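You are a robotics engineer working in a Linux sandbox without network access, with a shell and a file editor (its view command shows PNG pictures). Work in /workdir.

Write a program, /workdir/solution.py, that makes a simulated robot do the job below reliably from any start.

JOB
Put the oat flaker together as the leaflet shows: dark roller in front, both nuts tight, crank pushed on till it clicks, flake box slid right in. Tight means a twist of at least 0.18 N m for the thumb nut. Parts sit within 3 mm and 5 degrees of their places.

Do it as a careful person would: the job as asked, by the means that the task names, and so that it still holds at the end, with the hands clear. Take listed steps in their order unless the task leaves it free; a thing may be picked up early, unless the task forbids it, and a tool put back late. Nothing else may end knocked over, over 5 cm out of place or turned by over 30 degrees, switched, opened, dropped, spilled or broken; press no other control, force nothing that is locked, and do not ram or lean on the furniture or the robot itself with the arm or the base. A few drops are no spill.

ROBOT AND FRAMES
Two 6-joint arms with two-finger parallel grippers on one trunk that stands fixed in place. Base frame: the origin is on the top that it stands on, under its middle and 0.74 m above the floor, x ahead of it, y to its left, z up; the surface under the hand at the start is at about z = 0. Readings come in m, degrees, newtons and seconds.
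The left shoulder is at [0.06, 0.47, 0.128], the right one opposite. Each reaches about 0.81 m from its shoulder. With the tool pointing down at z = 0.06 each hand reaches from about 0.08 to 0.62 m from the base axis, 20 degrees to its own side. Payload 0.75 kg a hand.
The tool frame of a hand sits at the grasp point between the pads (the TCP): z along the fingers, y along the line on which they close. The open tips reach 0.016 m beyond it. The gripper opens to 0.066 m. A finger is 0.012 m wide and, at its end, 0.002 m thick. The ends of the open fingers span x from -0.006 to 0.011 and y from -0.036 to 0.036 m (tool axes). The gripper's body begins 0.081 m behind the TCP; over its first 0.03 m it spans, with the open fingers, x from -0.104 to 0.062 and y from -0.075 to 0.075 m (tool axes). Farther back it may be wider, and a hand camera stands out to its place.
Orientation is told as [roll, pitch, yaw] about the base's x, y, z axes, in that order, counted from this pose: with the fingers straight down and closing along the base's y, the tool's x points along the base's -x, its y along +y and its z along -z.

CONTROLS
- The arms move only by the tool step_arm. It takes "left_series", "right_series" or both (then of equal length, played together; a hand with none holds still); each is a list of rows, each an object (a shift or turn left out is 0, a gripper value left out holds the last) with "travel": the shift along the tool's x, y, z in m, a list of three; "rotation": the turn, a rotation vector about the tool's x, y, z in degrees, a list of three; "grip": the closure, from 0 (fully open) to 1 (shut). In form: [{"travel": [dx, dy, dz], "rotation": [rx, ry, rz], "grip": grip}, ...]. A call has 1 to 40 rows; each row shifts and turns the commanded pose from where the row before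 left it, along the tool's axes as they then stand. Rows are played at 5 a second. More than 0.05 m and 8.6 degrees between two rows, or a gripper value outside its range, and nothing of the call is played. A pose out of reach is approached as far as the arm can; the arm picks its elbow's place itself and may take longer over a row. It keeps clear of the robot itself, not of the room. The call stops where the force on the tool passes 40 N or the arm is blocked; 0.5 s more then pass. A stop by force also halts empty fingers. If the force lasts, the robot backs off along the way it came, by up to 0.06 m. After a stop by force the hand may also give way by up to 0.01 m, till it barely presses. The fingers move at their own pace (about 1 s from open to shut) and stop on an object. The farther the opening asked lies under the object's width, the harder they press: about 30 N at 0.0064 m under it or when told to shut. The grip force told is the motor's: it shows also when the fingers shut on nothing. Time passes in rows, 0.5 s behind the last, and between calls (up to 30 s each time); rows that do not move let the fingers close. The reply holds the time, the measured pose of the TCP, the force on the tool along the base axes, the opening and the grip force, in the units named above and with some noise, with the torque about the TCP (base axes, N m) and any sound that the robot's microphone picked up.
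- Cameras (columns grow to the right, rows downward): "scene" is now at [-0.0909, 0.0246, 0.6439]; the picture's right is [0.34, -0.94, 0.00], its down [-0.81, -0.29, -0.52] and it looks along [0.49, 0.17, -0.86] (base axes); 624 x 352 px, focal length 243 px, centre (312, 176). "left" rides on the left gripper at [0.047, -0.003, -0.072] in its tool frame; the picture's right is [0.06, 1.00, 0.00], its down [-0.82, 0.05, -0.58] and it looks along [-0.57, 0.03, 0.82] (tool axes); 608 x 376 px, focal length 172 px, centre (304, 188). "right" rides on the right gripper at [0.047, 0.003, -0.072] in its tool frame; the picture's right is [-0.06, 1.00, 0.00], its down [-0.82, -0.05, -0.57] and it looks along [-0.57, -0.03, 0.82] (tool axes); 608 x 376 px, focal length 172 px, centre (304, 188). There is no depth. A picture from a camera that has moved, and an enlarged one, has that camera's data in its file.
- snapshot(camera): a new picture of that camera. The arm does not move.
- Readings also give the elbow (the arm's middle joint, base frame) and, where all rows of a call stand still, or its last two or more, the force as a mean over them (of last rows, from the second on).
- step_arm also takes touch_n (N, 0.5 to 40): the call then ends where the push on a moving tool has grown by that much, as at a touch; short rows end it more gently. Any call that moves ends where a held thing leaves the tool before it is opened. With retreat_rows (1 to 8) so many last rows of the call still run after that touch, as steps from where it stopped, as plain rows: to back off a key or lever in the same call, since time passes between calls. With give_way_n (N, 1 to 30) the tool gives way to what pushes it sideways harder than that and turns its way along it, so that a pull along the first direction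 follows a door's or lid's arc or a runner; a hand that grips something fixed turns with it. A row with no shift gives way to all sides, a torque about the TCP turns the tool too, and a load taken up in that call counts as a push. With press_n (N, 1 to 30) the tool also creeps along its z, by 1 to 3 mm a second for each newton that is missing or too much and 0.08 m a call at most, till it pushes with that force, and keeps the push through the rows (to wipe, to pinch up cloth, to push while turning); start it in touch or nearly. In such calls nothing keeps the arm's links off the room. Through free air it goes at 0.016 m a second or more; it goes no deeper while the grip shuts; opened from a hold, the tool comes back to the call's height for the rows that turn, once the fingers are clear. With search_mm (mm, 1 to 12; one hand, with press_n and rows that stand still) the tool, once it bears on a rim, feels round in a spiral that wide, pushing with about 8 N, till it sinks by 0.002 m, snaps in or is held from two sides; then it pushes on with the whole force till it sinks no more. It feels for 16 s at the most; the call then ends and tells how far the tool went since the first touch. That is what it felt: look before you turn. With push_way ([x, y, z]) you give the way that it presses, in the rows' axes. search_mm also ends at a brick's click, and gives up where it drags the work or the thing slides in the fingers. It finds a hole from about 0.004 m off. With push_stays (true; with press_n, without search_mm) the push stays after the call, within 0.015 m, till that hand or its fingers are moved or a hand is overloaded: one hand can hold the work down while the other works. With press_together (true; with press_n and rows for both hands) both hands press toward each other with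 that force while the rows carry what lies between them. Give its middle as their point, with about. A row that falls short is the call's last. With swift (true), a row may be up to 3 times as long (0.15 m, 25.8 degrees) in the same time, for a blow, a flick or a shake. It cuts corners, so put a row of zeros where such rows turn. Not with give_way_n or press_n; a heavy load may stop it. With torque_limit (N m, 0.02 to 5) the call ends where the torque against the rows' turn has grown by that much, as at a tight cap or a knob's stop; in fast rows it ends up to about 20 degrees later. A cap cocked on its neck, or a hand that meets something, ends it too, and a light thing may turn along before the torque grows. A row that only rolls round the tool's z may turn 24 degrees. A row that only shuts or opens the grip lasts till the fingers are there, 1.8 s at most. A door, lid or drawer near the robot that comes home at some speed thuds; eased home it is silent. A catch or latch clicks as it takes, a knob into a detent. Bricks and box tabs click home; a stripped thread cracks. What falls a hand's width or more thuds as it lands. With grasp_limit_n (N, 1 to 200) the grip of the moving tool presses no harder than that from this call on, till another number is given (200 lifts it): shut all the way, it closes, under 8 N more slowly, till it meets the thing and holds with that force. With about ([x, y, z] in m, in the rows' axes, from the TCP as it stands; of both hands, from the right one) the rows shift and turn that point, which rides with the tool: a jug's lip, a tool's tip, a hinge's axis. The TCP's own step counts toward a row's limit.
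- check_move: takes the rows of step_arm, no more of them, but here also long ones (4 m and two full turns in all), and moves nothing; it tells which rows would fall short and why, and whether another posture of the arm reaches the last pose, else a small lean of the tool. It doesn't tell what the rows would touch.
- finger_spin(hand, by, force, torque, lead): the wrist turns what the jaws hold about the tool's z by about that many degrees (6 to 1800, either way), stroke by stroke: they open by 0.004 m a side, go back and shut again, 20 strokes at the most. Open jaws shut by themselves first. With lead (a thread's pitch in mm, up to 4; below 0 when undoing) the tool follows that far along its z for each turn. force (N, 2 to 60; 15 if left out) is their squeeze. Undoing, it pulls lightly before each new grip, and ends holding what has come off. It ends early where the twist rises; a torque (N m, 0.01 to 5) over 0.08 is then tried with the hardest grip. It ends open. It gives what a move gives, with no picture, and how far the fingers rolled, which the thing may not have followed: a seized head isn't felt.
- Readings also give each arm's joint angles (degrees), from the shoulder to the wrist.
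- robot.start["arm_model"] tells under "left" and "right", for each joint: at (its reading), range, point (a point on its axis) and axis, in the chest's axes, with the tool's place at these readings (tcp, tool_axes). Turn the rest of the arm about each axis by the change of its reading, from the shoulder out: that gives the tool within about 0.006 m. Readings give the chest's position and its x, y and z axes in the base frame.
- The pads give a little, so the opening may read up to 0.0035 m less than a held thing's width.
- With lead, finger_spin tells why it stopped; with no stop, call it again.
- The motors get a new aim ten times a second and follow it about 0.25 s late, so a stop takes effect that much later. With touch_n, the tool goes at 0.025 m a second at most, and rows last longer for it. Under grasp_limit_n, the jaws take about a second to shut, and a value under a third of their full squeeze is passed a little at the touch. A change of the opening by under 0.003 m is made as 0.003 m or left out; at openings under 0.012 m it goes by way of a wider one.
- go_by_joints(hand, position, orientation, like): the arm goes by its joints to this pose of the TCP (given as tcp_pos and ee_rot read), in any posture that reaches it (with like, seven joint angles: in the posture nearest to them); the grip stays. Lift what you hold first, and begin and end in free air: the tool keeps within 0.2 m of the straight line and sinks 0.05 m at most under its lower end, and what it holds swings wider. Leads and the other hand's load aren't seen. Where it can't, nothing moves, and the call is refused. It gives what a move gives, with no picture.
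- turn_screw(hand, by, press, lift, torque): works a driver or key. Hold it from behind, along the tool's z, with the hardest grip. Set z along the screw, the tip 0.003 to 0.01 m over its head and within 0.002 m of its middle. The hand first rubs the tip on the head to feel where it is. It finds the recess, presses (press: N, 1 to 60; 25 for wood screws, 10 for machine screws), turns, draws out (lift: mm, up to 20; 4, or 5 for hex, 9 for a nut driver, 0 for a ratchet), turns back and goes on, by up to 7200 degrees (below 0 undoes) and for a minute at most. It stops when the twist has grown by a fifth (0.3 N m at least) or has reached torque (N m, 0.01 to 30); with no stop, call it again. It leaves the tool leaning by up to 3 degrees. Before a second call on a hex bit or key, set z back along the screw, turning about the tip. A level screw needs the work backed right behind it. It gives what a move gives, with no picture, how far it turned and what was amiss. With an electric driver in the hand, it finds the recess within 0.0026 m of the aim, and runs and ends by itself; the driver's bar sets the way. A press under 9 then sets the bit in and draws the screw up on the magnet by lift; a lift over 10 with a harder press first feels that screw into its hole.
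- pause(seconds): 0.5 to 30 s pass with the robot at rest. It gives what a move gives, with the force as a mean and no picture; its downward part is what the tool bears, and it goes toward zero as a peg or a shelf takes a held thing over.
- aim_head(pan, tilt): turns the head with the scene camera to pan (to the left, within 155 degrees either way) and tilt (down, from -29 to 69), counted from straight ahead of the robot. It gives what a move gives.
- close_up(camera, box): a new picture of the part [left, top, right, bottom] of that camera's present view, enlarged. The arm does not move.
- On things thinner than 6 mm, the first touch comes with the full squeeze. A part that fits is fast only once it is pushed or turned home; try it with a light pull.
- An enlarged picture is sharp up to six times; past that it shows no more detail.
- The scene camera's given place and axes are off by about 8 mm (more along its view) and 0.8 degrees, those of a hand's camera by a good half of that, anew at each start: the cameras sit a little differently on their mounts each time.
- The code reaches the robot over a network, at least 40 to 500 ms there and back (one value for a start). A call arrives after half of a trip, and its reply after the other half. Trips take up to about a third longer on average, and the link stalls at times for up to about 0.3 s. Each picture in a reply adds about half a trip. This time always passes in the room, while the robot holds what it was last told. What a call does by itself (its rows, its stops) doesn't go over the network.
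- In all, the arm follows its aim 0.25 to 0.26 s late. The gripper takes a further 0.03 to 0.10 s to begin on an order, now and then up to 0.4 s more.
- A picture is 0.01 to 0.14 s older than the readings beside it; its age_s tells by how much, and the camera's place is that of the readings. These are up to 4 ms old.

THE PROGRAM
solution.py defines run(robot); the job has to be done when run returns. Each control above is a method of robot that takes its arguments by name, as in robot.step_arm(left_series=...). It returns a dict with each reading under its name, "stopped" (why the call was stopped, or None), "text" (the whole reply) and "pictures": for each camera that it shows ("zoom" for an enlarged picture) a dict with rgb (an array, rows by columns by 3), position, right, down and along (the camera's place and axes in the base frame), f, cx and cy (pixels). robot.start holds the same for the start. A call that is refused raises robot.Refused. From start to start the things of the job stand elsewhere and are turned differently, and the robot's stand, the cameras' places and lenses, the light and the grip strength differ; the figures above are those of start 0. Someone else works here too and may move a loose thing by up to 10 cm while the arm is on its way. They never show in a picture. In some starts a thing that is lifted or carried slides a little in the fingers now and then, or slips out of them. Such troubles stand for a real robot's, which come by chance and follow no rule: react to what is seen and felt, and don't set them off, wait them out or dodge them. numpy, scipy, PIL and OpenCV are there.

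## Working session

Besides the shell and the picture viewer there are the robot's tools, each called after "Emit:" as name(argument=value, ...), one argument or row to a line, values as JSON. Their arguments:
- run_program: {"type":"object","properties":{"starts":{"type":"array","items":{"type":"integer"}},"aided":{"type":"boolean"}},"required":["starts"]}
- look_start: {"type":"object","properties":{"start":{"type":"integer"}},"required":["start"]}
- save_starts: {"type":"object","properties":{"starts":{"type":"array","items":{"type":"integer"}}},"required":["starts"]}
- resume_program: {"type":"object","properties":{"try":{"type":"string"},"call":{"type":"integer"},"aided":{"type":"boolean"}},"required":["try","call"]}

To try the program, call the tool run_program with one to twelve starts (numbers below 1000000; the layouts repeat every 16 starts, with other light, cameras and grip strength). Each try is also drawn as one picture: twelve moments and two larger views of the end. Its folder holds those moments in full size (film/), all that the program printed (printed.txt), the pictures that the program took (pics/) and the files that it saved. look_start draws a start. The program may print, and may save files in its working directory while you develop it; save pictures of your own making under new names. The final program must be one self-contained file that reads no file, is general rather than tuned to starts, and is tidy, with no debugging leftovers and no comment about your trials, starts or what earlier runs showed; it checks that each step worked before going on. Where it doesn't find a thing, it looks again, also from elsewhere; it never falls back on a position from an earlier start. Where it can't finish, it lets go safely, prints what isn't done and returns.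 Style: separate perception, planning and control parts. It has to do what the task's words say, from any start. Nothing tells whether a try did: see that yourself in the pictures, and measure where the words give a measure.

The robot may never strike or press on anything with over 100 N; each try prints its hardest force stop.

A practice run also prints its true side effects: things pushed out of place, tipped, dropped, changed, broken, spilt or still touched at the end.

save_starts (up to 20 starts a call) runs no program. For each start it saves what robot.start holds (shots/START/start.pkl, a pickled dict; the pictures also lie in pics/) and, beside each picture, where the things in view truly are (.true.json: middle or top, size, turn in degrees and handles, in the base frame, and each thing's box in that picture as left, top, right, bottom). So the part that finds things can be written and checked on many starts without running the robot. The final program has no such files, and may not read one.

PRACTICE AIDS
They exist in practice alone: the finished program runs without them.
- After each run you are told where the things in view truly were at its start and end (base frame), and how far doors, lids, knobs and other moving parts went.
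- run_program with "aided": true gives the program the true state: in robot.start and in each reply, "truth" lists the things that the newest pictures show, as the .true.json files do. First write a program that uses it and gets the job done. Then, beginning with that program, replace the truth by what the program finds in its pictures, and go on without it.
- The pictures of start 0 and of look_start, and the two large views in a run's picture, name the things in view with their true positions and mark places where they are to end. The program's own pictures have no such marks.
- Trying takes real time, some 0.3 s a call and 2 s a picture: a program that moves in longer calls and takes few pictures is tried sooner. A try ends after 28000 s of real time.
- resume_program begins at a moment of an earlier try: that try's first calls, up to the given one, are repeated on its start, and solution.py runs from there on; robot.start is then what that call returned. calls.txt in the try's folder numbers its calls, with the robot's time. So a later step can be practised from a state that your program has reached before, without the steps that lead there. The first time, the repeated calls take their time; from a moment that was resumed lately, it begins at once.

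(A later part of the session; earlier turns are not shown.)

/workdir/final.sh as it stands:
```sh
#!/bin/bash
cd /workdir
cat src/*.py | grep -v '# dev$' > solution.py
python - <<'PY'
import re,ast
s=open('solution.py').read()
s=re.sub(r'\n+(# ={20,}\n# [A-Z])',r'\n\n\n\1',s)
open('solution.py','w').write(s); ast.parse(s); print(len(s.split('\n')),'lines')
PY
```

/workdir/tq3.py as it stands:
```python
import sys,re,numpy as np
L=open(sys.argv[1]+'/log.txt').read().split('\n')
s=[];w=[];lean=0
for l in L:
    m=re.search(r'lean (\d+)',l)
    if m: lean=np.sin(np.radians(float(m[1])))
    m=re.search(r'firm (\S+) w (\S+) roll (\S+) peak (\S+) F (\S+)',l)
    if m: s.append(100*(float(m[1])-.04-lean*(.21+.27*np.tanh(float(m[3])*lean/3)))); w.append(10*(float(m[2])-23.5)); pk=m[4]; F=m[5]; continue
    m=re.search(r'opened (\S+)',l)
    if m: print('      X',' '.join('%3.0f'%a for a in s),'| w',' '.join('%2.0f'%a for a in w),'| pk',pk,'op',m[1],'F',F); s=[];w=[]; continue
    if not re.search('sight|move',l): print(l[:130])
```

Emit:
run_program(
  starts=[71,74,77,78,81,76,84,80],
)

```text
start 71: the program ran to its end; ended at 1185 s after 639 calls; force stops 0; side effects: none; picture: runs/065_start71/film.png
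truly, at the start (base frame, m): dark drive roller middle [0.159, 0.179, 0.026], turned -162.0 degrees; pale roller middle [0.229, 0.211, 0.026], turned -162.0 degrees; bearing keeper middle [0.418, 0.19, 0.024], turned 87.0 degrees; bearing keeper middle [0.484, 0.236, 0.024], turned -99.0 degrees; hopper middle [0.546, -0.223, 0.028], turned 49.0 degrees; flake box middle [0.284, 0.449, 0.022], turned 154.0 degrees; thumb nut middle [0.234, -0.221, 0.007], turned -82.0 degrees; thumb nut middle [0.317, -0.236, 0.007], turned 120.0 degrees; crank middle [0.351, -0.131, 0.01], turned 21.0 degrees; roller rest middle [0.191, 0.199, 0.006], turned -72.0 degrees
truly, at the end (base frame, m): dark drive roller middle [0.351, 0.043, 0.098], turned 180.0 degrees; hopper middle [0.371, 0.051, 0.18], turned 90.0 degrees; flake box middle [0.343, 0.049, 0.03], turned -90.0 degrees; thumb nut middle [0.294, 0.05, 0.164], turned 100.0 degrees; thumb nut middle [0.446, 0.05, 0.164], turned 164.0 degrees; crank middle [0.351, -0.042, 0.067], turned 179.0 degrees; roller rest middle [0.191, 0.199, 0.006], turned -72.0 degrees

start 74: the program ran to its end; ended at 1225 s after 646 calls; force stops 0; side effects: none; picture: runs/065_start74/film.png
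truly, at the start (base frame, m): dark drive roller middle [0.292, 0.155, 0.026], turned -157.0 degrees; pale roller middle [0.358, 0.193, 0.026], turned -157.0 degrees; bearing keeper middle [0.407, -0.143, 0.024], turned 49.0 degrees; bearing keeper middle [0.492, 0.123, 0.024], turned -10.0 degrees; hopper middle [0.216, -0.387, 0.028], turned -174.0 degrees; flake box middle [0.252, 0.354, 0.022], turned -126.0 degrees; thumb nut middle [0.375, -0.388, 0.007], turned -60.0 degrees; thumb nut middle [0.343, -0.302, 0.007], turned -81.0 degrees; crank middle [0.147, -0.125, 0.01], turned 36.0 degrees; roller rest middle [0.322, 0.177, 0.006], turned -67.0 degrees
truly, at the end (base frame, m): bearing keeper middle [0.371, -0.089, 0.128], turned -90.0 degrees; hopper middle [0.371, -0.05, 0.18], turned -90.0 degrees; flake box middle [0.343, -0.051, 0.03], turned -90.0 degrees; thumb nut middle [0.446, -0.05, 0.164], turned -174.0 degrees; thumb nut middle [0.294, -0.05, 0.164], turned -121.0 degrees; crank middle [0.352, -0.142, 0.067], turned 1.0 degrees; roller rest middle [0.322, 0.177, 0.006], turned -67.0 degrees

start 77: the program ran to its end; ended at 1377 s after 611 calls; force stops 0; side effects: none; picture: runs/065_start77/film.png
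truly, at the start (base frame, m): dark drive roller middle [0.248, 0.208, 0.026], turned -171.0 degrees; pale roller middle [0.322, 0.228, 0.026], turned -171.0 degrees; bearing keeper middle [0.561, 0.097, 0.024], turned -98.0 degrees; bearing keeper middle [0.474, 0.4, 0.024], turned -31.0 degrees; hopper middle [0.538, -0.08, 0.028], turned 142.0 degrees; flake box middle [0.329, 0.412, 0.022], turned -123.0 degrees; thumb nut middle [0.202, -0.192, 0.007], turned -73.0 degrees; thumb nut middle [0.423, -0.232, 0.007], turned -55.0 degrees; crank middle [0.331, -0.142, 0.01], turned 0.0 degrees; roller rest middle [0.283, 0.222, 0.006], turned -81.0 degrees
truly, at the end (base frame, m): dark drive roller middle [0.351, 0.044, 0.098], turned -180.0 degrees; bearing keeper middle [0.37, 0.011, 0.128], turned 90.0 degrees; hopper middle [0.371, 0.051, 0.18], turned -90.0 degrees; flake box middle [0.343, 0.049, 0.03], turned -90.0 degrees; thumb nut middle [0.294, 0.05, 0.164], turned 117.0 degrees; thumb nut middle [0.446, 0.05, 0.164], turned -122.0 degrees; crank middle [0.351, -0.042, 0.067], turned 179.0 degrees; roller rest middle [0.283, 0.222, 0.006], turned -81.0 degrees; leaflet middle [0.645, 0.36, 0.133], turned -90.0 degrees

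start 78: the program ran to its end; ended at 1509 s after 658 calls; force stops 0; side effects: none; picture: runs/065_start78/film.png
truly, at the start (base frame, m): dark drive roller middle [0.218, 0.188, 0.026], turned -167.0 degrees; pale roller middle [0.29, 0.214, 0.026], turned -167.0 degrees; bearing keeper middle [0.297, 0.314, 0.024], turned 115.0 degrees; bearing keeper middle [0.339, 0.414, 0.024], turned -88.0 degrees; hopper middle [0.493, -0.19, 0.028], turned 98.0 degrees; flake box middle [0.422, 0.319, 0.022], turned 176.0 degrees; thumb nut middle [0.257, -0.242, 0.007], turned -99.0 degrees; thumb nut middle [0.249, -0.176, 0.007], turned 93.0 degrees; crank middle [0.142, -0.059, 0.01], turned -27.0 degrees; roller rest middle [0.252, 0.205, 0.006], turned -77.0 degrees
truly, at the end (base frame, m): hopper middle [0.37, 0.051, 0.18], turned -90.0 degrees; flake box middle [0.343, 0.049, 0.03], turned -90.0 degrees; thumb nut middle [0.294, 0.05, 0.164], turned -120.0 degrees; thumb nut middle [0.446, 0.05, 0.164], turned 29.0 degrees; crank middle [0.351, -0.042, 0.067], turned 164.0 degrees; roller rest middle [0.252, 0.205, 0.006], turned -77.0 degrees; leaflet middle [0.618, 0.323, 0.133], turned -104.0 degrees

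start 81: the program ran to its end; ended at 1476 s after 674 calls; force stops 0; side effects: none; picture: runs/065_start81/film.png
truly, at the start (base frame, m): dark drive roller middle [0.162, 0.228, 0.026], turned -158.0 degrees; pale roller middle [0.229, 0.265, 0.026], turned -158.0 degrees; bearing keeper middle [0.503, 0.252, 0.024], turned 120.0 degrees; bearing keeper middle [0.514, 0.16, 0.024], turned -126.0 degrees; hopper middle [0.442, -0.169, 0.028], turned -171.0 degrees; flake box middle [0.297, 0.465, 0.022], turned -121.0 degrees; thumb nut middle [0.321, -0.08, 0.007], turned -58.0 degrees; thumb nut middle [0.241, -0.163, 0.007], turned 146.0 degrees; crank middle [0.157, 0.036, 0.01], turned 13.0 degrees; roller rest middle [0.192, 0.25, 0.006], turned -68.0 degrees
truly, at the end (base frame, m): hopper middle [0.37, 0.101, 0.18], turned -90.0 degrees; flake box middle [0.343, 0.098, 0.03], turned -90.0 degrees; thumb nut middle [0.446, 0.1, 0.164], turned -154.0 degrees; thumb nut middle [0.294, 0.1, 0.164], turned 50.0 degrees; crank middle [0.351, 0.008, 0.067], turned 179.0 degrees; roller rest middle [0.193, 0.25, 0.006], turned -68.0 degrees

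start 76: the program ran to its end; ended at 1247 s after 629 calls; force stops 0; side effects: none; picture: runs/065_start76/film.png
truly, at the start (base frame, m): dark drive roller middle [0.153, 0.258, 0.026], turned 154.0 degrees; pale roller middle [0.225, 0.232, 0.026], turned 154.0 degrees; bearing keeper middle [0.368, 0.196, 0.024], turned 44.0 degrees; bearing keeper middle [0.492, 0.063, 0.024], turned 50.0 degrees; hopper middle [0.517, -0.07, 0.028], turned 54.0 degrees; flake box middle [0.357, 0.358, 0.022], turned 175.0 degrees; thumb nut middle [0.302, -0.122, 0.007], turned -67.0 degrees; thumb nut middle [0.388, -0.234, 0.007], turned -177.0 degrees; crank middle [0.148, -0.077, 0.01], turned -21.0 degrees; roller rest middle [0.19, 0.25, 0.006], turned -116.0 degrees; leaflet middle [0.62, 0.369, 0.133], turned -87.0 degrees
truly, at the end (base frame, m): dark drive roller middle [0.301, 0.043, 0.098], turned 180.0 degrees; hopper middle [0.32, 0.05, 0.18], turned -90.0 degrees; flake box middle [0.293, 0.049, 0.03], turned -90.0 degrees; thumb nut middle [0.244, 0.05, 0.164], turned 148.0 degrees; thumb nut middle [0.396, 0.05, 0.164], turned -177.0 degrees; crank middle [0.301, -0.042, 0.067], turned 178.0 degrees; roller rest middle [0.19, 0.249, 0.006], turned -116.0 degrees; leaflet middle [0.62, 0.369, 0.133], turned -87.0 degrees; lid middle [0.67, -0.48, 0.167], turned -90.0 degrees

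start 84: the program ran to its end; ended at 1121 s after 577 calls; force stops 0; side effects: none; picture: runs/065_start84/film.png
truly, at the start (base frame, m): dark drive roller middle [0.196, 0.213, 0.026], turned 149.0 degrees; pale roller middle [0.266, 0.181, 0.026], turned 149.0 degrees; bearing keeper middle [0.436, 0.141, 0.024], turned 146.0 degrees; bearing keeper middle [0.441, 0.252, 0.024], turned -124.0 degrees; hopper middle [0.483, -0.176, 0.028], turned 34.0 degrees; flake box middle [0.245, 0.432, 0.022], turned 158.0 degrees; thumb nut middle [0.221, -0.276, 0.007], turned -100.0 degrees; thumb nut middle [0.327, -0.26, 0.007], turned 83.0 degrees; crank middle [0.272, -0.161, 0.01], turned -22.0 degrees; roller rest middle [0.232, 0.201, 0.006], turned -121.0 degrees
truly, at the end (base frame, m): dark drive roller middle [0.302, -0.006, 0.098], turned -180.0 degrees; hopper middle [0.321, 0.0, 0.18], turned -90.0 degrees; flake box middle [0.293, 0.0, 0.03], turned -90.0 degrees; thumb nut middle [0.244, 0.0, 0.164], turned 66.0 degrees; thumb nut middle [0.396, 0.0, 0.164], turned -9.0 degrees; crank middle [0.301, -0.092, 0.067], turned 179.0 degrees; roller rest middle [0.233, 0.2, 0.006], turned -121.0 degrees; lid middle [0.67, -0.53, 0.167], turned -90.0 degrees

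start 80: the program ran to its end; ended at 1346 s after 645 calls; force stops 0; side effects: none; picture: runs/065_start80/film.png
truly, at the start (base frame, m): dark drive roller middle [0.129, 0.199, 0.026], turned -151.0 degrees; pale roller middle [0.191, 0.244, 0.026], turned -151.0 degrees; bearing keeper middle [0.374, 0.262, 0.024], turned -14.0 degrees; bearing keeper middle [0.051, 0.247, 0.024], turned 177.0 degrees; hopper middle [0.507, 0.002, 0.028], turned -10.0 degrees; flake box middle [0.323, 0.443, 0.022], turned 22.0 degrees; thumb nut middle [0.375, -0.207, 0.007], turned -119.0 degrees; thumb nut middle [0.32, -0.099, 0.007], turned -139.0 degrees; crank middle [0.214, -0.056, 0.01], turned -37.0 degrees; roller rest middle [0.157, 0.225, 0.006], turned -61.0 degrees; leaflet middle [0.652, 0.377, 0.133], turned -86.0 degrees
truly, at the end (base frame, m): hopper middle [0.321, 0.101, 0.18], turned 90.0 degrees; flake box middle [0.293, 0.099, 0.03], turned -90.0 degrees; thumb nut middle [0.396, 0.1, 0.164], turned -6.0 degrees; thumb nut middle [0.244, 0.1, 0.164], turned 150.0 degrees; crank middle [0.3, 0.008, 0.067], turned 180.0 degrees; roller rest middle [0.158, 0.225, 0.006], turned -61.0 degrees; lid middle [0.67, -0.43, 0.167], turned -90.0 degrees; leaflet middle [0.652, 0.377, 0.133], turned -86.0 degrees
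```

```bash
cd /workdir; grep -E "TROUBLE|!!|Traceback" runs/065_*/log.txt | cut -c10-190; for d in runs/065_*; do echo == $d; python tq3.py $d | grep -E "^      X|PLAN.*nut.*direct" | cut -c1-150 | awk '/PLAN/{if(b)print b;if(a)print a;print;a="";b="";n=0;next}{b=a;a=$0}END{if(b)print b;print a}'; done
```

```text
start71/log.txt:222 313    !! step_arm stopped in row 13 (right hand): the held thing left the tool; the commanded pose is now the measured one
start71/log.txt:222 313 TROUBLE Mishap('the first nut slipped out of the fingers')
start71/log.txt:565 986    !! step_arm stopped in row 2 (right hand): the force on the tool changed by as much as was asked; the commanded pose now lies on the row's line, as far al
start71/log.txt:581 1016    !! step_arm heard: snap
start71/log.txt:593 1064    !! step_arm stopped in row 4 (left hand): the held thing left the tool; the commanded pose is now the measured one
start71/log.txt:593 1064 TROUBLE Mishap('the flake box slipped out of the fingers')
start74/log.txt:571 1049    !! step_arm stopped in row 2 (right hand): the force on the tool changed by as much as was asked; the commanded pose now lies on the row's line, as far a
start74/log.txt:588 1079    !! step_arm heard: snap
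start76/log.txt:367 653 TROUBLE Mishap('the second nut is no longer where it was')
start76/log.txt:557 1049    !! step_arm stopped in row 3 (right hand): the force on the tool changed by as much as was asked; the commanded pose now lies on the row's line, as far a
start76/log.txt:573 1080    !! step_arm heard: snap
start77/log.txt:549 1202    !! step_arm stopped in row 2 (right hand): the force on the tool changed by as much as was asked; the commanded pose now lies on the row's line, as far a
start77/log.txt:564 1235    !! step_arm heard: snap
start78/log.txt:583 1295    !! step_arm stopped in row 2 (right hand): the force on the tool changed by as much as was asked; the commanded pose now lies on the row's line, as far a
start78/log.txt:598 1330    !! step_arm heard: snap
start80/log.txt:582 1200    !! step_arm stopped in row 2 (right hand): the force on the tool changed by as much as was asked; the commanded pose now lies on the row's line, as far a
start80/log.txt:599 1236    !! step_arm heard: snap
start81/log.txt:165 304 TROUBLE Mishap('the hopper is no longer where it was')
start81/log.txt:601 1294    !! step_arm stopped in row 2 (right hand): the force on the tool changed by as much as was asked; the commanded pose now lies on the row's line, as far a
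start81/log.txt:608 1309    !! step_arm stopped in row 2 (right hand): the force on the tool changed by as much as was asked; the commanded pose now lies on the row's line, as far a
start81/log.txt:625 1347    !! step_arm heard: snap
start81/log.txt:657 1440    !! step_arm stopped in row 5 (left hand): the force on the tool changed by as much as was asked; the commanded pose now lies on the row's line, as far al
start84/log.txt:490 901    !! step_arm stopped in row 2 (right hand): the force on the tool changed by as much as was asked; the commanded pose now lies on the row's line, as far al
start84/log.txt:507 931    !! step_arm heard: snap
== runs/065_start71
226 319 PLAN first nut left 2.1 direct lean 0 tilt 0
      X  15  21  30  32 | w  4  4  4  4 | pk 0.32 op -0.01 F 30.1
      X   0   9  16  31 | w  4  4  4  4 | pk 0.31 op -0.02 F 30.2
397 638 PLAN second nut left 14.4 direct lean 24 tilt 0
      X  17  20  16   9   5   2  -3  -7   5  13  16  20 | w 19 19 19 16 13 13 10 10  7 10 10 13 | pk 0.20 op 0.03 F 29.7
      X  26  29  21  20  17  14   7   3  -0  -7  -7   2 | w 16 13 13 16 13 13 13 13 13 13 13 13 | pk 0.29 op 0.00 F 30.4
== runs/065_start74
207 323 PLAN first nut right 2.1 direct lean 0 tilt 0
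      X   0  -4   0  -1  -4  -2  -1   2  -1  -1  -2  -2 | w  3  3  3  3  3  3  3  3  3  3  3  3 | pk 0.02 op -0.02 F 32.8
      X  -2   2  -1   4   6  14  17  21  30  29  33 | w  3  3  3  3  3  3  3  3  3  3  3 | pk 0.33 op 0.03 F 32.6
382 668 PLAN second nut right 14.5 direct lean 24 tilt 0
      X   7  19  24  29  21  24  16   8   4   4  -3  -6 | w 13  9  9  9  9 13 13 13 16 16 16 16 | pk 0.29 op 0.03 F 33.2
      X  -5  -4   2  20  25  26  20  15   7   4  -0  -7 | w 13 13  6  6  6  9 13 13 16 16 16 16 | pk 0.26 op 0.00 F 33.0
== runs/065_start76
178 271 PLAN first nut right 6.4 direct lean 12 tilt 0
214 338 PLAN first nut left 2.1 direct lean 0 again
      X  -1  -2  -1   9  15  27  32 | w 10 10 10 10 10 10 10 | pk 0.32 op 0.01 F 32.7
      X  13   8   1   7  22  32 | w 12 12  7  5  5  5 | pk 0.32 op -0.00 F 33.0
395 692 PLAN second nut left 8.7 direct lean 12 tilt 0
      X  -5  -2   4  -4  -5   4   4   4  11  19  21  22 | w  5  5  5  5  5  5  5  5  5  5  5  7 | pk 0.22 op 0.00 F 33.3
      X  16  29  32 | w  5  5  5 | pk 0.32 op 0.02 F 33.4
== runs/065_start77
221 390 PLAN first nut left 2.1 direct lean 0 tilt 0
      X  27  21  15  13   9   0   1  15  33 | w 12 12 12 12 12  7  5  3  5 | pk 0.33 op 0.01 F 33.0
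      X  32 | w 12 | pk 0.32 op 0.05 F 33.0
371 748 PLAN second nut left 19.0 direct lean 28 tilt 0
      X -13  18  17  13   9   4  -1  -3  -8  -2  10  17 | w 48 17 17 17 15 12 12 10 10 10 10 12 | pk 0.17 op 0.07 F 33.3
      X  12  28  25   7  20   6  -6  -6  -8  -1   4  -3 | w 17 15 15 12 12  7  5  3  0  0  0 -5 | pk 0.28 op 0.02 F 33.0
== runs/065_start78
219 410 PLAN first nut left 2.1 direct lean 0 tilt 0
      X  -4   2   0   0   6  10  19  21  23  32 | w  7  5  5  5  5  3  3  3  3  3 | pk 0.32 op 0.02 F 33.4
      X  32 | w  7 | pk 0.32 op 0.04 F 33.4
403 833 PLAN second nut left 19.7 direct lean 28 tilt 0
435 900 PLAN second nut left 14.6 direct lean 24 again
      X  17  16   4  -1  -6  -0  12  27  26  26  28  28 | w 21 19 18 13  8  5  3  5  8 10 15 18 | pk 0.28 op -0.01 F 33.5
      X  25  21  15  11  10  -3   0  -1  14  22  30  24 | w 19 19 18 16 15 11  8  7  7  8 11 16 | pk 0.29 op 0.00 F 33.1
== runs/065_start80
188 352 PLAN first nut left 2.1 direct lean 0 tilt 0
      X  -2   1   1  11  19  18  31 | w  9  9  9  9  9  9  9 | pk 0.31 op -0.03 F 33.3
      X  11   4  -2  14  34 | w 13  9  6  3  3 | pk 0.34 op -0.00 F 32.7
402 794 PLAN second nut left 2.4 direct lean 0 tilt 0
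      X   1   1  10  16  24  21  27  31 | w  5  3  3  3  3  3  3  5 | pk 0.31 op 0.04 F 33.2
      X  22  14  16  13   3  -5  13  29  40 | w 13 13 13 13  9  6  3  3  5 | pk 0.40 op 0.02 F 32.7
== runs/065_start81
221 406 PLAN first nut left 2.1 direct lean 0 tilt 0
      X   2  13  17  20  29  24  21  21  12   7  -4  14 | w 11 11 11 11 13 13 14 13 13 10  6  4 | pk 0.29 op 0.02 F 32.7
      X   4  13  39 | w  6  4  4 | pk 0.39 op -0.00 F 33.7
402 819 PLAN second nut left 9.9 direct lean 20 tilt 0
437 892 PLAN second nut left 6.8 direct lean 8 again
      X   3  -3  -2   2  -0  -2   2   1   3  -2  -0   2 | w  9  8  6  5  5  5  4  4  4  5  5  6 | pk 0.03 op -0.01 F 33.3
      X   2  -3   6   7  12  15  14  19  26  33 | w  9  7  5  5  4  4  4  4  4  5 | pk 0.33 op 0.01 F 33.2
== runs/065_start84
184 275 PLAN first nut right 2.5 direct lean 0 tilt 0
      X  -1   3   0  -2  -2   4   3   9   7  21  26  32 | w  6  6  6  6  6  6  6  3  3  3  3  3 | pk 0.32 op 0.03 F 32.9
      X  11  29  39 | w  3  3  3 | pk 0.39 op 0.02 F 32.7
329 577 PLAN second nut right 14.2 direct lean 24 tilt 0
      X  -3   2   2  -3   4   8   7  22  33 | w  9  9  6  6  3  3  3  6  9 | pk 0.34 op -0.02 F 32.4
```

View /workdir/runs/065_start78/film.png

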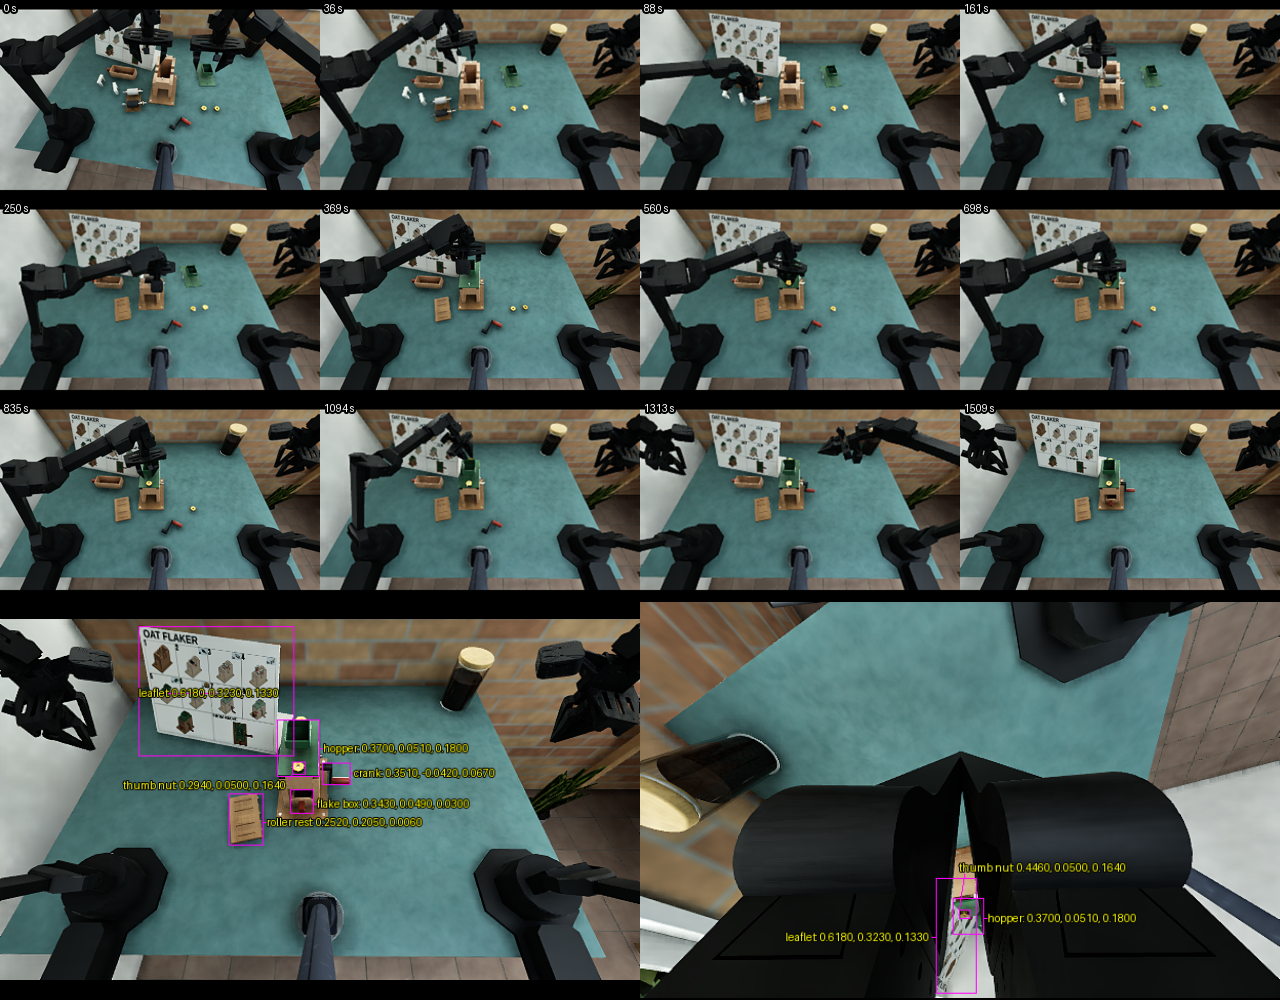

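```bash
cd /workdir; python tq3.py runs/065_start77 | awk '/PLAN second nut left/{p=1} p{print} /CHECKPOINT s7/{exit}' | cut -c1-150 | tail -62; python tq3.py runs/065_start84 | awk '/PLAN second nut right/{p=1} p{print} /CHECKPOINT s7/{exit}' | cut -c1-150 | tail -22
```

```text
420 860    stroke 0.16 w 25.2 [ -0.1  -1.4  -0.7 | 0.01  0.46  0.92]
421 864    stroke 0.19 w 25.0 [  0.8  -0.7  -1.6 | 0.27  0.48  1.03]
422 867    stroke 0.14 w 25.0 [  0.5  -1.3  -2.8 | 0.24  0.62  1.08]
423 871    stroke 0.17 w 25.0 [  0.4  -1.3  -2.5 | 0.17  0.68  0.98]
424 874    stroke 0.18 w 25.0 [  0.8  -0.5  -2.1 | 0.37  0.63  1.04]
425 878    stroke 0.20 w 25.0 [  0.2  -0.9  -0.1 | 0.24  0.62  0.89]
426 882    stroke 0.17 w 25.0 [  0.6  -1.2  -2.7 | 0.26  0.82  1.19]
427 886    stroke 0.20 w 25.0 [  1.2   0.1  -2.8 | 0.50  0.64  1.20]
428 889    stroke 0.20 w 25.0 [  0.9  -0.7  -3.5 | 0.41  0.70  1.29]
428 889   regain [ -0.9   0.7   3.5 |-0.23 -0.02  0.04]
432 898    stroke 0.17 w 25.0 [  0.6  -0.7  -2.6 | 0.06  0.54  0.65]
433 903    stroke 0.20 w 25.0 [  0.8  -0.6  -3.7 | 0.19  0.75  1.21]
436 904   nut [ -0.5  -0.6  -1.3 | 0.61 -0.52 -0.04] 0.97 160 h 4.27
437 909    stroke 0.18 w 25.2 [  0.6  -1.0  -0.3 | 0.14  0.42  0.54]
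438 913    stroke 0.15 w 25.0 [  0.4  -1.5  -1.1 | 0.08  0.35  0.68]
439 917    stroke 0.21 w 25.2 [  0.7  -0.4  -0.1 | 0.13  0.42  0.74]
440 921    stroke 0.17 w 25.2 [  0.3  -1.3  -0.5 | 0.03  0.28  0.62]
441 925    stroke 0.18 w 25.0 [  0.6  -0.9  -0.8 |-0.03  0.55  0.93]
442 929    stroke 0.14 w 25.2 [  0.5  -0.9  -0.6 | 0.00  0.41  0.67]
443 934    stroke 0.12 w 25.2 [  0.8  -0.3  -0.7 | 0.14  0.08  0.47]
444 938    stroke 0.13 w 25.2 [  0.9  -0.3  -0.6 |-0.18  0.33  0.66]
445 942    stroke 0.19 w 25.2 [  0.2  -1.1  -0.4 |-0.11  0.27  0.66]
446 946    stroke 0.17 w 25.0 [ -0.0  -1.1   1.4 |-0.19  0.33  0.66]
447 950    stroke 0.13 w 25.2 [  0.3  -0.7   0.1 |-0.24  0.26  0.70]
448 954    stroke 0.13 w 25.0 [  0.3  -0.6   0.4 |-0.08  0.14  0.60]
451 955   nut [ -0.5  -0.7  -1.1 | 0.80 -0.50 -0.02] 0.97 160 h 3.12
452 960    stroke 0.16 w 25.2 [  0.5  -0.4   0.8 |-0.11  0.43  0.93]
453 963    stroke 0.16 w 25.2 [  0.5  -0.4   0.8 |-0.00  0.24  0.77]
454 967    stroke 0.18 w 25.0 [  0.5  -0.2   1.3 | 0.07  0.17  0.77]
455 971    stroke 0.18 w 25.0 [ -0.0  -0.7   1.9 |-0.21  0.29  0.71]
456 975    stroke 0.12 w 25.0 [  0.3  -0.3   2.4 |-0.11  0.09  0.56]
457 979    stroke 0.15 w 25.0 [  0.1  -0.8   1.5 |-0.11  0.09  0.56]
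458 982    stroke 0.19 w 25.0 [  0.2  -0.4   1.7 |-0.18  0.15  0.56]
459 986    stroke 0.16 w 25.0 [  0.3  -0.2   2.2 |-0.09  0.30  0.77]
460 990    stroke 0.16 w 25.0 [  0.4  -0.2   1.6 |-0.14  0.22  0.71]
461 994    stroke 0.16 w 25.0 [  0.3  -0.4   1.1 |-0.17  0.35  0.86]
462 998    stroke 0.11 w 25.0 [ -0.1  -1.2   2.0 |-0.19  0.15  0.45]
463 1002    stroke 0.17 w 25.0 [  0.3  -0.4   0.8 |-0.12  0.09  0.65]
466 1004   nut [ -0.5  -0.6  -1.1 | 0.69 -0.54  0.03] 0.97 160 h 1.98
467 1008    stroke 0.15 w 25.0 [  0.4  -0.7   2.4 |-0.19  0.30  0.63]
468 1012    stroke 0.15 w 25.0 [  0.5  -0.8   1.7 |-0.03  0.17  0.53]
469 1015    stroke 0.17 w 25.0 [  0.5  -0.5   1.8 |-0.12  0.23  0.72]
470 1018    stroke 0.17 w 25.0 [  0.1  -1.1   1.1 |-0.16  0.16  0.46]
471 1022    stroke 0.15 w 25.2 [  0.6  -0.7  -0.8 | 0.04  0.10  0.81]
472 1030    stroke 0.16 w 25.2 [  0.5  -0.9  -0.5 |-0.05  0.17  1.01]
473 1039    stroke 0.17 w 25.2 [  0.6  -1.5  -0.9 |-0.25  0.22  0.75]
474 1042    stroke 0.18 w 25.2 [  0.7  -1.2  -0.9 |-0.18  0.49  1.01]
475 1046    stroke 0.20 w 25.2 [  0.5  -1.4  -0.9 |-0.28  0.35  0.70]
476 1050    stroke 0.16 w 25.0 [  0.4  -1.8  -0.9 |-0.34  0.61  0.81]
477 1059    stroke 0.09 w 25.2 [  0.7  -1.0  -0.9 |-0.43  0.47  0.60]
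478 1063    stroke 0.15 w 25.2 [  0.6  -1.1  -0.9 |-0.31  0.48  0.75]
481 1064   nut [ -0.5  -0.7  -1.2 | 0.64 -0.52  0.01] 0.98 160 h 0.78
482 1069    stroke 0.15 w 25.0 [ -0.0  -1.8   0.2 |-0.15  0.50  0.62]
483 1078    stroke 0.33 w 25.9 [ -0.4  -2.6  -0.0 |-0.63  1.07  1.31]
484 1086    stroke -0.11 w 28.8 [ -0.0  -1.1  -1.4 |-0.52  0.16 -0.30]
      X -28  -9 -13 -12 -12   4  10  12  14  15  17  21 | w 48 19 17 12  5  3  3  5  5  7 12 15 | pk 0.20 op 0.05 F 32.8
498 1113    stroke -0.25 w 28.3 [  0.2  -1.9  -0.8 |-1.21 -0.06 -0.40]
      X -13  18  17  13   9   4  -1  -3  -8  -2  10  17 | w 48 17 17 17 15 12 12 10 10 10 10 12 | pk 0.17 op 0.07 F 33.3
512 1139    stroke -0.19 w 28.1 [  0.3  -3.2  -0.6 |-1.48  0.17  0.16]
      X  12  28  25   7  20   6  -6  -6  -8  -1   4  -3 | w 17 15 15 12 12  7  5  3  0  0  0 -5 | pk 0.28 op 0.02 F 33.0
527 1158   nut [ -0.6  -0.7  -0.4 | 0.71 -0.61  0.04] 0.95 160 h 0.40
528 1161 CHECKPOINT s7 call 528
431 801    stroke 0.16 w 24.9 [ -2.2  -0.5  -3.2 |-0.11  0.07  0.96]
432 805    stroke 0.18 w 25.2 [ -2.2  -0.3  -3.2 |-0.21  0.09  0.66]
435 806   nut [ -0.5   0.3  -1.2 |-0.28 -0.44  0.04] 0.99 160 h 1.64
436 809    stroke 0.20 w 25.2 [ -2.1  -0.5  -1.7 |-0.25  0.02  1.14]
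437 812    stroke 0.19 w 25.2 [ -2.1  -0.3  -1.7 |-0.05 -0.02  1.23]
438 816    stroke 0.17 w 25.2 [ -2.0  -1.2  -1.7 |-0.21  0.19  1.31]
439 819    stroke 0.19 w 25.2 [ -2.1  -0.7  -1.8 |-0.15 -0.00  0.93]
442 820   nut [ -0.5   0.2  -0.3 |-0.17 -0.46  0.01] 0.97 160 h 1.32
443 824    stroke 0.16 w 25.2 [ -2.3  -1.0  -1.4 |-0.34  0.13  1.08]
444 827    stroke 0.19 w 25.2 [ -2.2   0.0  -1.5 |-0.12  0.19  0.92]
445 830    stroke 0.24 w 25.2 [ -2.1  -0.1  -1.5 |-0.06 -0.01  1.04]
446 834    stroke 0.19 w 25.2 [ -2.1  -0.9  -1.5 |-0.05 -0.02  1.14]
449 835   nut [ -0.6   0.3  -0.5 |-0.21 -0.60 -0.01] 0.96 160 h 0.87
450 838    stroke 0.14 w 24.9 [ -1.9   0.9  -1.0 | 0.01 -0.11  0.81]
451 841    stroke 0.16 w 24.9 [ -2.0   1.8  -0.9 | 0.35  0.02  0.98]
452 844    stroke 0.15 w 25.2 [ -2.0   0.4  -1.2 | 0.27  0.13  0.92]
453 847    stroke 0.19 w 24.9 [ -2.0   1.9  -1.0 | 0.53 -0.11  0.94]
456 848   nut [ -0.5   0.3  -0.4 |-0.28 -0.44 -0.02] 0.98 160 h 0.49
457 851    stroke -0.12 w 24.6 [ -0.9   2.0  -0.7 | 0.87  0.65 -0.67]
      X  -3   2   2  -3   4   8   7  22  33 | w  9  9  6  6  3  3  3  6  9 | pk 0.34 op -0.02 F 32.4
469 863   nut [ -0.5   0.3  -0.2 |-0.30 -0.54 -0.01] 0.96 160 h 0.31
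470 865 CHECKPOINT s7 call 470
```

```bash
cd /workdir; cp -r src tmp/src_bak10; cat src/00_head.py src/10_geometry.py src/35_search.py src/55_paths.py | grep -v '# dev$'
```

```text
"""Puts the oat flaker together: rollers, keepers, hopper, thumb nuts, crank and flake box.

Perception fits a model of each part to the edges in the pictures. The body, which is screwed down, is the landmark by
which each hand learns where it truly is. Planning picks a hand, a grasp and a free way for each part. Control carries
the steps out, checks each by sight or feel, and begins it anew where it has gone wrong.
"""
import contextlib
import functools
import itertools

import cv2
import numpy as np
from scipy.spatial.transform import Rotation

MM = 0.001
DEG = np.pi / 180
X, Y, Z = np.eye(3)
HANDS = ("left", "right")


class Trouble(Exception):
    """A step did not work out."""


class Mishap(Trouble):
    """A thing has moved or slipped, through no fault of the plan."""


# ======================================================================================
# Geometry: poses are 4 x 4 matrices, twists are (shift, rotation vector)
# ======================================================================================

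def turn(vector):
    return Rotation.from_rotvec(vector).as_matrix()


def rotvec(matrix):
    return Rotation.from_matrix(matrix[:3, :3]).as_rotvec()


def pose(place=(0, 0, 0), axes=None):
    T = np.eye(4)
    T[:3, 3] = place
    if axes is not None:
        T[:3, :3] = axes
    return T


def shift(x=0.0, y=0.0, z=0.0):
    """A pure shift, given in millimetres."""
    return pose(np.array([x, y, z], float) * MM)


def spin(axis, degrees):
    return pose(axes=turn(axis * degrees * DEG))


def inv(T):
    return pose(-T[:3, :3].T @ T[:3, 3], T[:3, :3].T)


def apply(T, points):
    return np.asarray(points) @ T[:3, :3].T + T[:3, 3]


def nudge(T, twist):
    """Shift T and turn it about its own origin, both along the outer frame's axes."""
    return pose(T[:3, 3] + twist[:3], turn(twist[3:]) @ T[:3, :3])


def gap(start, end):
    """The twist that nudges start into end."""
    return np.r_[end[:3, 3] - start[:3, 3], rotvec(end[:3, :3] @ start[:3, :3].T)]


def carry(start, end):
    """The matrix that restates a twist about the point start as one about the point end."""
    M = np.eye(6)
    M[:3, 3:] = np.cross(np.eye(3), end - start).T
    return M


def turned(T):
    """The matrix that restates a twist along T's axes as one along the outer frame's."""
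    return np.kron(np.eye(2), T[:3, :3])


def norm(vector):
    return float(np.linalg.norm(vector))


def unit(vector):
    return vector / np.maximum(np.linalg.norm(vector, axis=-1, keepdims=True), 1e-12)


def heading(T):
    """The direction of T's x axis seen from above, in degrees."""
    return np.arctan2(T[1, 0], T[0, 0]) / DEG


def spread(mm, degrees):
    """Standard deviations of a twist."""
    return np.r_[np.ones(3) * mm * MM, np.ones(3) * degrees * DEG]



# ======================================================================================
# Perception: finding things on the table
# ======================================================================================

FLAT = np.array([1, 1, 0.15, 0.15, 0.15, 1])
ON_TABLE = spread(5, 6) * FLAT
CONVINCING = 0.4


class Thing:
    """Something on the table: its shape, the colour that gives it away, and the turn after which it looks the same.

    Rests are the poses in which it lies as a rule, falls those in which it may lie once it has fallen."""

    def __init__(self, name, shape, stuff, period, rests=(np.eye(4),), falls=()):
        self.name, self.shape, self.stuff, self.period = name, shape, stuff, period
        self.rests, self.falls = list(rests), [lying(shape, T) for T in falls]
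        self.fixture = shape in (BODY, LEAFLET, REST)
        self.rolls = shape in (DARK_ROLLER, PALE_ROLLER)
        self.mark = next(piece for piece in shape.pieces if piece.stuff == stuff).corners.mean(0)
        self.pose, self.seated, self.clues, self.failures = None, False, [], []

    def lose(self, near):
        """Forget the pose; near is where to look first."""
        self.pose, self.seated, self.clues = None, False, [near * [1, 1, 0]]

    def play(self):
        """How far it may lie off the pose in which it is first seen; a fallen box may have one end on something."""
        return ON_TABLE + spread([0, 0, 2.5], [2.5, 2.5, 0]) * (self.shape is BOX and bool(self.clues))

    def aloft(self):
        """Whether it is up on the body rather than on the table."""
        return self.pose[2, 3] > 0.06

    def reach(self):
        """The radius round the middle of its coloured patch within which all of it lies, with room to spare."""
        return 1.4 * np.linalg.norm(self.shape.corners - self.mark, axis=1).max() + 0.012


def lying(shape, T):
    """The shape turned by T and set down on the table."""
    return pose(-Z * apply(T, shape.corners)[:, 2].min()) @ T


def make_things():
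    rollers = [shift(z=26), shift(z=18)]
    things = [Thing("body", BODY, "wood", 360), Thing("leaflet", LEAFLET, "white", 360),
              Thing("pale roller", PALE_ROLLER, "white", 180, rollers),
              Thing("dark roller", DARK_ROLLER, "black", 360, rollers),
              Thing("hopper", HOPPER, "green", 180),
              Thing("flake box", BOX, "wood", 360, falls=[spin(X, angle) for angle in (90, -90, 180)]),
              Thing("crank", CRANK, "red", 360, [shift(z=10), shift(z=10) @ spin(X, 180)]),
              Thing("roller rest", REST, "wood", 180)]
    for which in ("first", "second"):
        things += [Thing(which + " keeper", KEEPER, "white", 180, falls=[spin(X, angle) for angle in (90, 180)]),
                   Thing(which + " nut", NUT, "brass", 15, falls=[spin(Y, angle) for angle in (90, 180, 38)])]
    return {thing.name: thing for thing in things}


class Floor:
    """A level oblong in the frame T on which things may lie; beneath are the things that bear it."""

    def __init__(self, T, x, y, beneath=()):
        self.pose, self.bounds, self.beneath = T, np.c_[x, y] * MM, beneath
        self.lift = pose(T[2, 3] * Z)

    def covers(self, points):
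        flat = apply(inv(self.pose), points)[..., :2]
        return np.all((flat > self.bounds[0]) & (flat < self.bounds[1]), axis=-1)


TABLE = Floor(np.eye(4), (-30, 720), (-560, 620))


def free_mask(picture, stuff, level, screens, floor=TABLE):
    """Pixels of the stuff's colour that lie over the floor and belong to none of the screens."""
    pixels = np.stack(np.meshgrid(np.arange(picture.width), np.arange(picture.height)), axis=2)
    mask = picture.mask(stuff) & floor.covers(picture.on_level(pixels, level))
    for shape, T, margin in screens:
        mask &= picture.outline(shape, T, grow=int(margin > 0) + 1) == 0
    return mask


def seeds(picture, thing, floor, screens):
    """Places on the floor where patches of the thing's colour show, those of the likeliest size first."""
    rest = floor.lift @ thing.rests[0]
    level = apply(rest, thing.mark)[2]
    mask = free_mask(picture, thing.stuff, level, screens, floor).astype(np.uint8)
    mask = cv2.morphologyEx(mask, cv2.MORPH_CLOSE, np.ones((3, 3), np.uint8))
    _, _, stats, centres = cv2.connectedComponentsWithStats(mask)
    found = []
    for area, centre in zip(stats[1:, cv2.CC_STAT_AREA], centres[1:]):
        place = picture.on_level(centre, level)
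        guess = pose(place - apply(rest, thing.mark)) @ rest
        share = area / max(picture.outline(thing.shape, guess, thing.stuff).sum(), 1)
        if area >= 5 and 0.08 < share < 4:
            found.append((abs(np.log(share)), place))
    return [place for _, place in sorted(found, key=lambda seed: seed[0])[:6]]


def match_lying(picture, thing, rest, seed, screens):
    """The best (score, pose) pairs for the thing lying near the seed."""
    mark = apply(rest, thing.mark)
    seed = picture.on_level(picture.project(seed), mark[2])
    view = picture.towards(seed, thing.reach(), 96)
    yaws = np.arange(0, thing.period if abs(rest[2, 2]) > 0.99 else 360, 15 if thing.shape.radius < 0.06 else 7.5)
    guesses = [pose(seed) @ spin(Z, yaw) @ pose(-mark) @ rest for yaw in yaws]
    return [(score, pose(view.on_level(view.project(seed) + pixels, seed[2]) - seed) @ T)
            for score, T, pixels in match_outline(view, thing.shape, guesses, screens, 20)[:3]]


def merit(picture, shape, fit, screens):
    """How well a fit agrees with the picture, in its edges and in its colours: from 0 to 1."""
    if fit.count < 20:
        return 0
    view = picture.towards(apply(fit.pose, shape.middle), 1.3 * shape.radius, 96)
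    colours = match_outline(view, shape, [fit.pose], screens, 0)
    return fit.support * colours[0][0] if colours else 0


def evidence(shape, fit, rest, score):
    """How much of the picture a fit explains. A pose with few edges to show is easily met, and none is in the floor."""
    bottom, floor = (apply(T, shape.corners)[:, 2].min() for T in (fit.pose, rest))
    sunk = min(bottom - floor, 0) / (2 * MM + 0.06 * shape.radius)
    return score * fit.count * (1 - 0.4 / max(fit.support, 0.4)) * np.exp(-sunk ** 2)


def recognise(picture, thing, rest, seed, screens):
    """(merit, evidence, pose) of the best fit for the thing lying near the seed."""
    results = [(0, 0, None)]
    for score, guess in match_lying(picture, thing, rest, seed, screens):
        if score > 0.2:
            rough = np.clip((2 * MM + 0.04 * thing.shape.radius) / picture.pixel_size(seed), 2, 14)
            fit = fit_shape([picture], thing.shape, guess, 1.3 * thing.play(), screens, np.geomspace(rough, 1, 7))
            score = merit(picture, thing.shape, fit, screens)
            results.append((score, evidence(thing.shape, fit, rest, score), fit.pose))
    return max(results, key=lambda result: result[0])


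def still_there(picture, thing, screens):
    """False if much of the thing's place is in view and does not have its colour."""
    inner = picture.outline(thing.shape, thing.pose, thing.stuff) > 0
    shown = inner.copy()
    for shape, T, _ in screens:
        if shape is not REST:
            shown &= picture.outline(shape, T, grow=1) == 0
    return shown.sum() <= 0.5 * inner.sum() or picture.mask(thing.stuff)[shown].mean() > 0.3


def fit_standing(picture, shape, seed, upright, doubt, screens):
    """Fit a large thing that stands round the seed, turned by up to 45 degrees from the pose upright."""
    view = picture.towards(seed, 1.3 * shape.radius, 120)
    guesses = [pose(seed) @ spin(Z, yaw) @ pose(-seed) @ upright for yaw in range(-45, 46, 5)]
    fits = []
    for _, T, pixels in match_outline(view, shape, guesses, screens, 25)[:4]:
        guess = pose(view.on_level(view.project(seed) + pixels, seed[2]) - seed) @ T
        fits.append(fit_shape([picture], shape, guess, doubt, screens, np.geomspace(11, 1, 9)))
    return max(fits, key=lambda fit: fit.support)


def broadest_patch(picture, stuff, level, size, screens):
    """The place over the table round which most of the stuff's colour shows."""
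    mask = free_mask(picture, stuff, level, screens).astype(np.float32)
    side = int(size / picture.pixel_size(np.array([0.4, 0, level])))
    return picture.on_level(np.array(cv2.minMaxLoc(cv2.blur(mask, (side, side)))[3]), level)


def levelling(camera, body):
    """The correction to a camera's pose that makes the body, as that camera sees it, stand on the table."""
    eye = camera[:3, 3]
    upright = pose(eye) @ pose(axes=turn(np.cross(body[:3, 2], Z))) @ pose(-eye)
    way = 0.3 * camera[:3, 2] - Z
    return pose(-way * (upright @ body)[2, 3] / way[2]) @ upright


# ======================================================================================
# Planning: room for the hand, and ways through the air
# ======================================================================================

FAR = 0.05


def separation(first, first_pose, second, second_pose):
    """The distance between two shapes, up to FAR; below 0 where they overlap."""
    relative = inv(first_pose) @ second_pose
    least = FAR
    for solid, other, T in ((first, second, relative), (second, first, inv(relative))):
        points = apply(T, other.skin)
        near = np.all((points > solid.corners.min(0) - least) & (points < solid.corners.max(0) + least), axis=1)
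        if near.any():
            least = min(least, solid.distance(points[near]).min())
    return least


def room(movers, obstacles):
    """The least distance between any of the movers and any of the obstacles; both are (shape, pose) pairs."""
    least = FAR
    for (first, a), (second, b) in itertools.product(movers, obstacles):
        if norm(apply(a, first.middle) - apply(b, second.middle)) < first.radius + second.radius + least:
            least = min(least, separation(first, a, second, b))
    return least


def lowest(movers):
    return min(apply(T, shape.corners)[:, 2].min() for shape, T in movers)


def hand_at(tool, opening):
    return make_hand(2 * round(opening / 2)), tool


def arm_room(gauge, q, obstacles):
    """The least distance from the forearm and the wrist to the obstacles and the table."""
    frames = gauge.linkage.frames(q + gauge.offsets)
    points = apply(gauge.foot, np.linspace(frames[2][:3, 3], frames[4][:3, 3], 9))
    distances = [shape.distance(apply(inv(T), points)).min() for shape, T in obstacles]
    return min(distances + [points[:, 2].min()]) - 0.042


def between(linkage, postures, shift_step, turn_step):
    """Postures along straight lines in joint space, no farther apart than the steps; the first is left out."""
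    dense = []
    for start, end in zip(postures, postures[1:]):
        tools = [linkage.forward(start + part * (end - start)) for part in np.linspace(0, 1, 5)]
        moves = [gap(a, b) for a, b in zip(tools, tools[1:])]
        count = 4 * max(max(norm(move[:3]) / shift_step, norm(move[3:]) / turn_step) for move in moves)
        dense += list(np.linspace(start, end, int(count) + 2)[1:])
    return dense


class Router:
    """Finds a way for one arm, with the given opening and load, past the obstacles."""

    MARGIN = 0.018

    def __init__(self, gauge, opening, load, obstacles):
        self.gauge, self.opening, self.load, self.obstacles = gauge, opening, load, obstacles

    def movers(self, q):
        tool = self.gauge.tool(q)
        return [hand_at(tool, self.opening)] + [(shape, tool @ hold) for shape, hold in self.load]

    def rooms(self, q):
        """How far the hand with its load keeps off each obstacle and the table, and the arm off them all."""
        movers = self.movers(q)
        each = [room(movers, [obstacle]) for obstacle in self.obstacles]
        return np.array(each + [lowest(movers), arm_room(self.gauge, q, self.obstacles)])

    def room(self, q):
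        return self.rooms(q).min()

    def raised(self, q, height):
        """The posture lifted till the hand and its load are above height."""
        rise = height - lowest(self.movers(q))
        if rise <= 0:
            return q
        tool, linkage = self.gauge.tool(q), self.gauge.linkage
        out = (tool[:3, 3] - linkage.shoulder) * [1, 1, 0]
        straight, outwards = (self.gauge.joints(pose(rise * way) @ tool) for way in (Z, Z + 0.4 * unit(out)))
        leaning = [q - np.eye(6)[1] * part * rise / norm(out) for part in (1, 0.6, 0.3)]
        usable = (lifted for lifted in (straight, leaning[0], outwards, *leaning[1:])
                  if together(q, lifted) and linkage.slack(lifted) > min(0, linkage.slack(q) - 0.1))
        return next(usable, q)

    def eased(self, q):
        """The posture moved a little to the side that has the most room."""
        tool, linkage = self.gauge.tool(q), self.gauge.linkage
        beside = [self.gauge.joints(shift(*offset) @ tool) for mm in (10, 22) for offset in circle((0, 0), mm, 8)]
        return max([q] + [near for near in beside if together(q, near) and linkage.slack(near) > 0], key=self.room)

    def climbs(self, q):
        """Ways straight up from the posture, ever higher."""
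        rungs = [self.raised(q, height) for height in (0.08, 0.13, 0.2, 0.24, 0.29)]
        return [[q] + [rung for rung in rungs[:count + 1] if rung is not q] for count in range(len(rungs))]

    def candidates(self, start, goal):
        yield [start, goal]
        ups, downs = self.climbs(start), [climb[::-1] for climb in self.climbs(goal)]
        for up, down in zip(ups, downs):
            yield up + down
        ups += [[start] + climb for climb in self.climbs(self.eased(start))]
        chance = np.random.default_rng(0)
        for _ in range(200):
            up, down = (ways[chance.integers(len(ways))] for ways in (ups, downs))
            level = chance.integers(2, len(downs))
            a, b = ups[level][-1], downs[level][0]
            parts = chance.uniform(0, 1, (1, 6)) if chance.integers(2) else np.array([[0.0], [1.0]])
            vias = a + parts * (b - a) + chance.normal(0, [7, 7, 9, 0, 0, 0], (len(parts), 6)) * DEG
            if all(self.gauge.linkage.slack(via) > 0 and self.room(via) > self.MARGIN for via in vias):
                yield up + list(vias) + down

    def way(self, start, goal):
        """Postures from start to goal, and how tight the way is, from 0 to 1.

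        Close to either end it is enough not to come nearer to each thing than there."""
        ends = [(self.gauge.tool(q)[:3, 3], self.rooms(q) - 3 * MM) for q in (start, goal)]
        best, best_lack = None, np.inf
        for tried, postures in enumerate(self.candidates(start, goal)):
            lack = 0
            for q in between(self.gauge.linkage, postures, 0.016, 8 * DEG):
                place = self.gauge.tool(q)[:3, 3]
                wanted = np.min([had + 0.08 * norm(place - end) for end, had in ends], axis=0, initial=self.MARGIN)
                lack = max(lack, *(wanted - self.rooms(q)) / np.maximum(wanted - 5 * MM, 8 * MM))
                if lack >= best_lack:
                    break
            if lack < best_lack:
                best, best_lack = postures, lack
            if best_lack <= 0.007 * max(0, tried - 6):
                break
        if best_lack > 1:
            raise Trouble("there is no free way for the arm")
        return best, best_lack
```

```bash
cd /workdir; ./final.sh; python lint.py; grep -n "say(\|keep(\|dump(\|open(\|pickle\|self\._[ts]\b" solution.py; md5sum solution.py; cp solution.py tmp/final_v1.py
```

```text
2499 lines
unused top run
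undefined set()
long []
e5f2739d673bffd640395f772b7af1a0  solution.py
```

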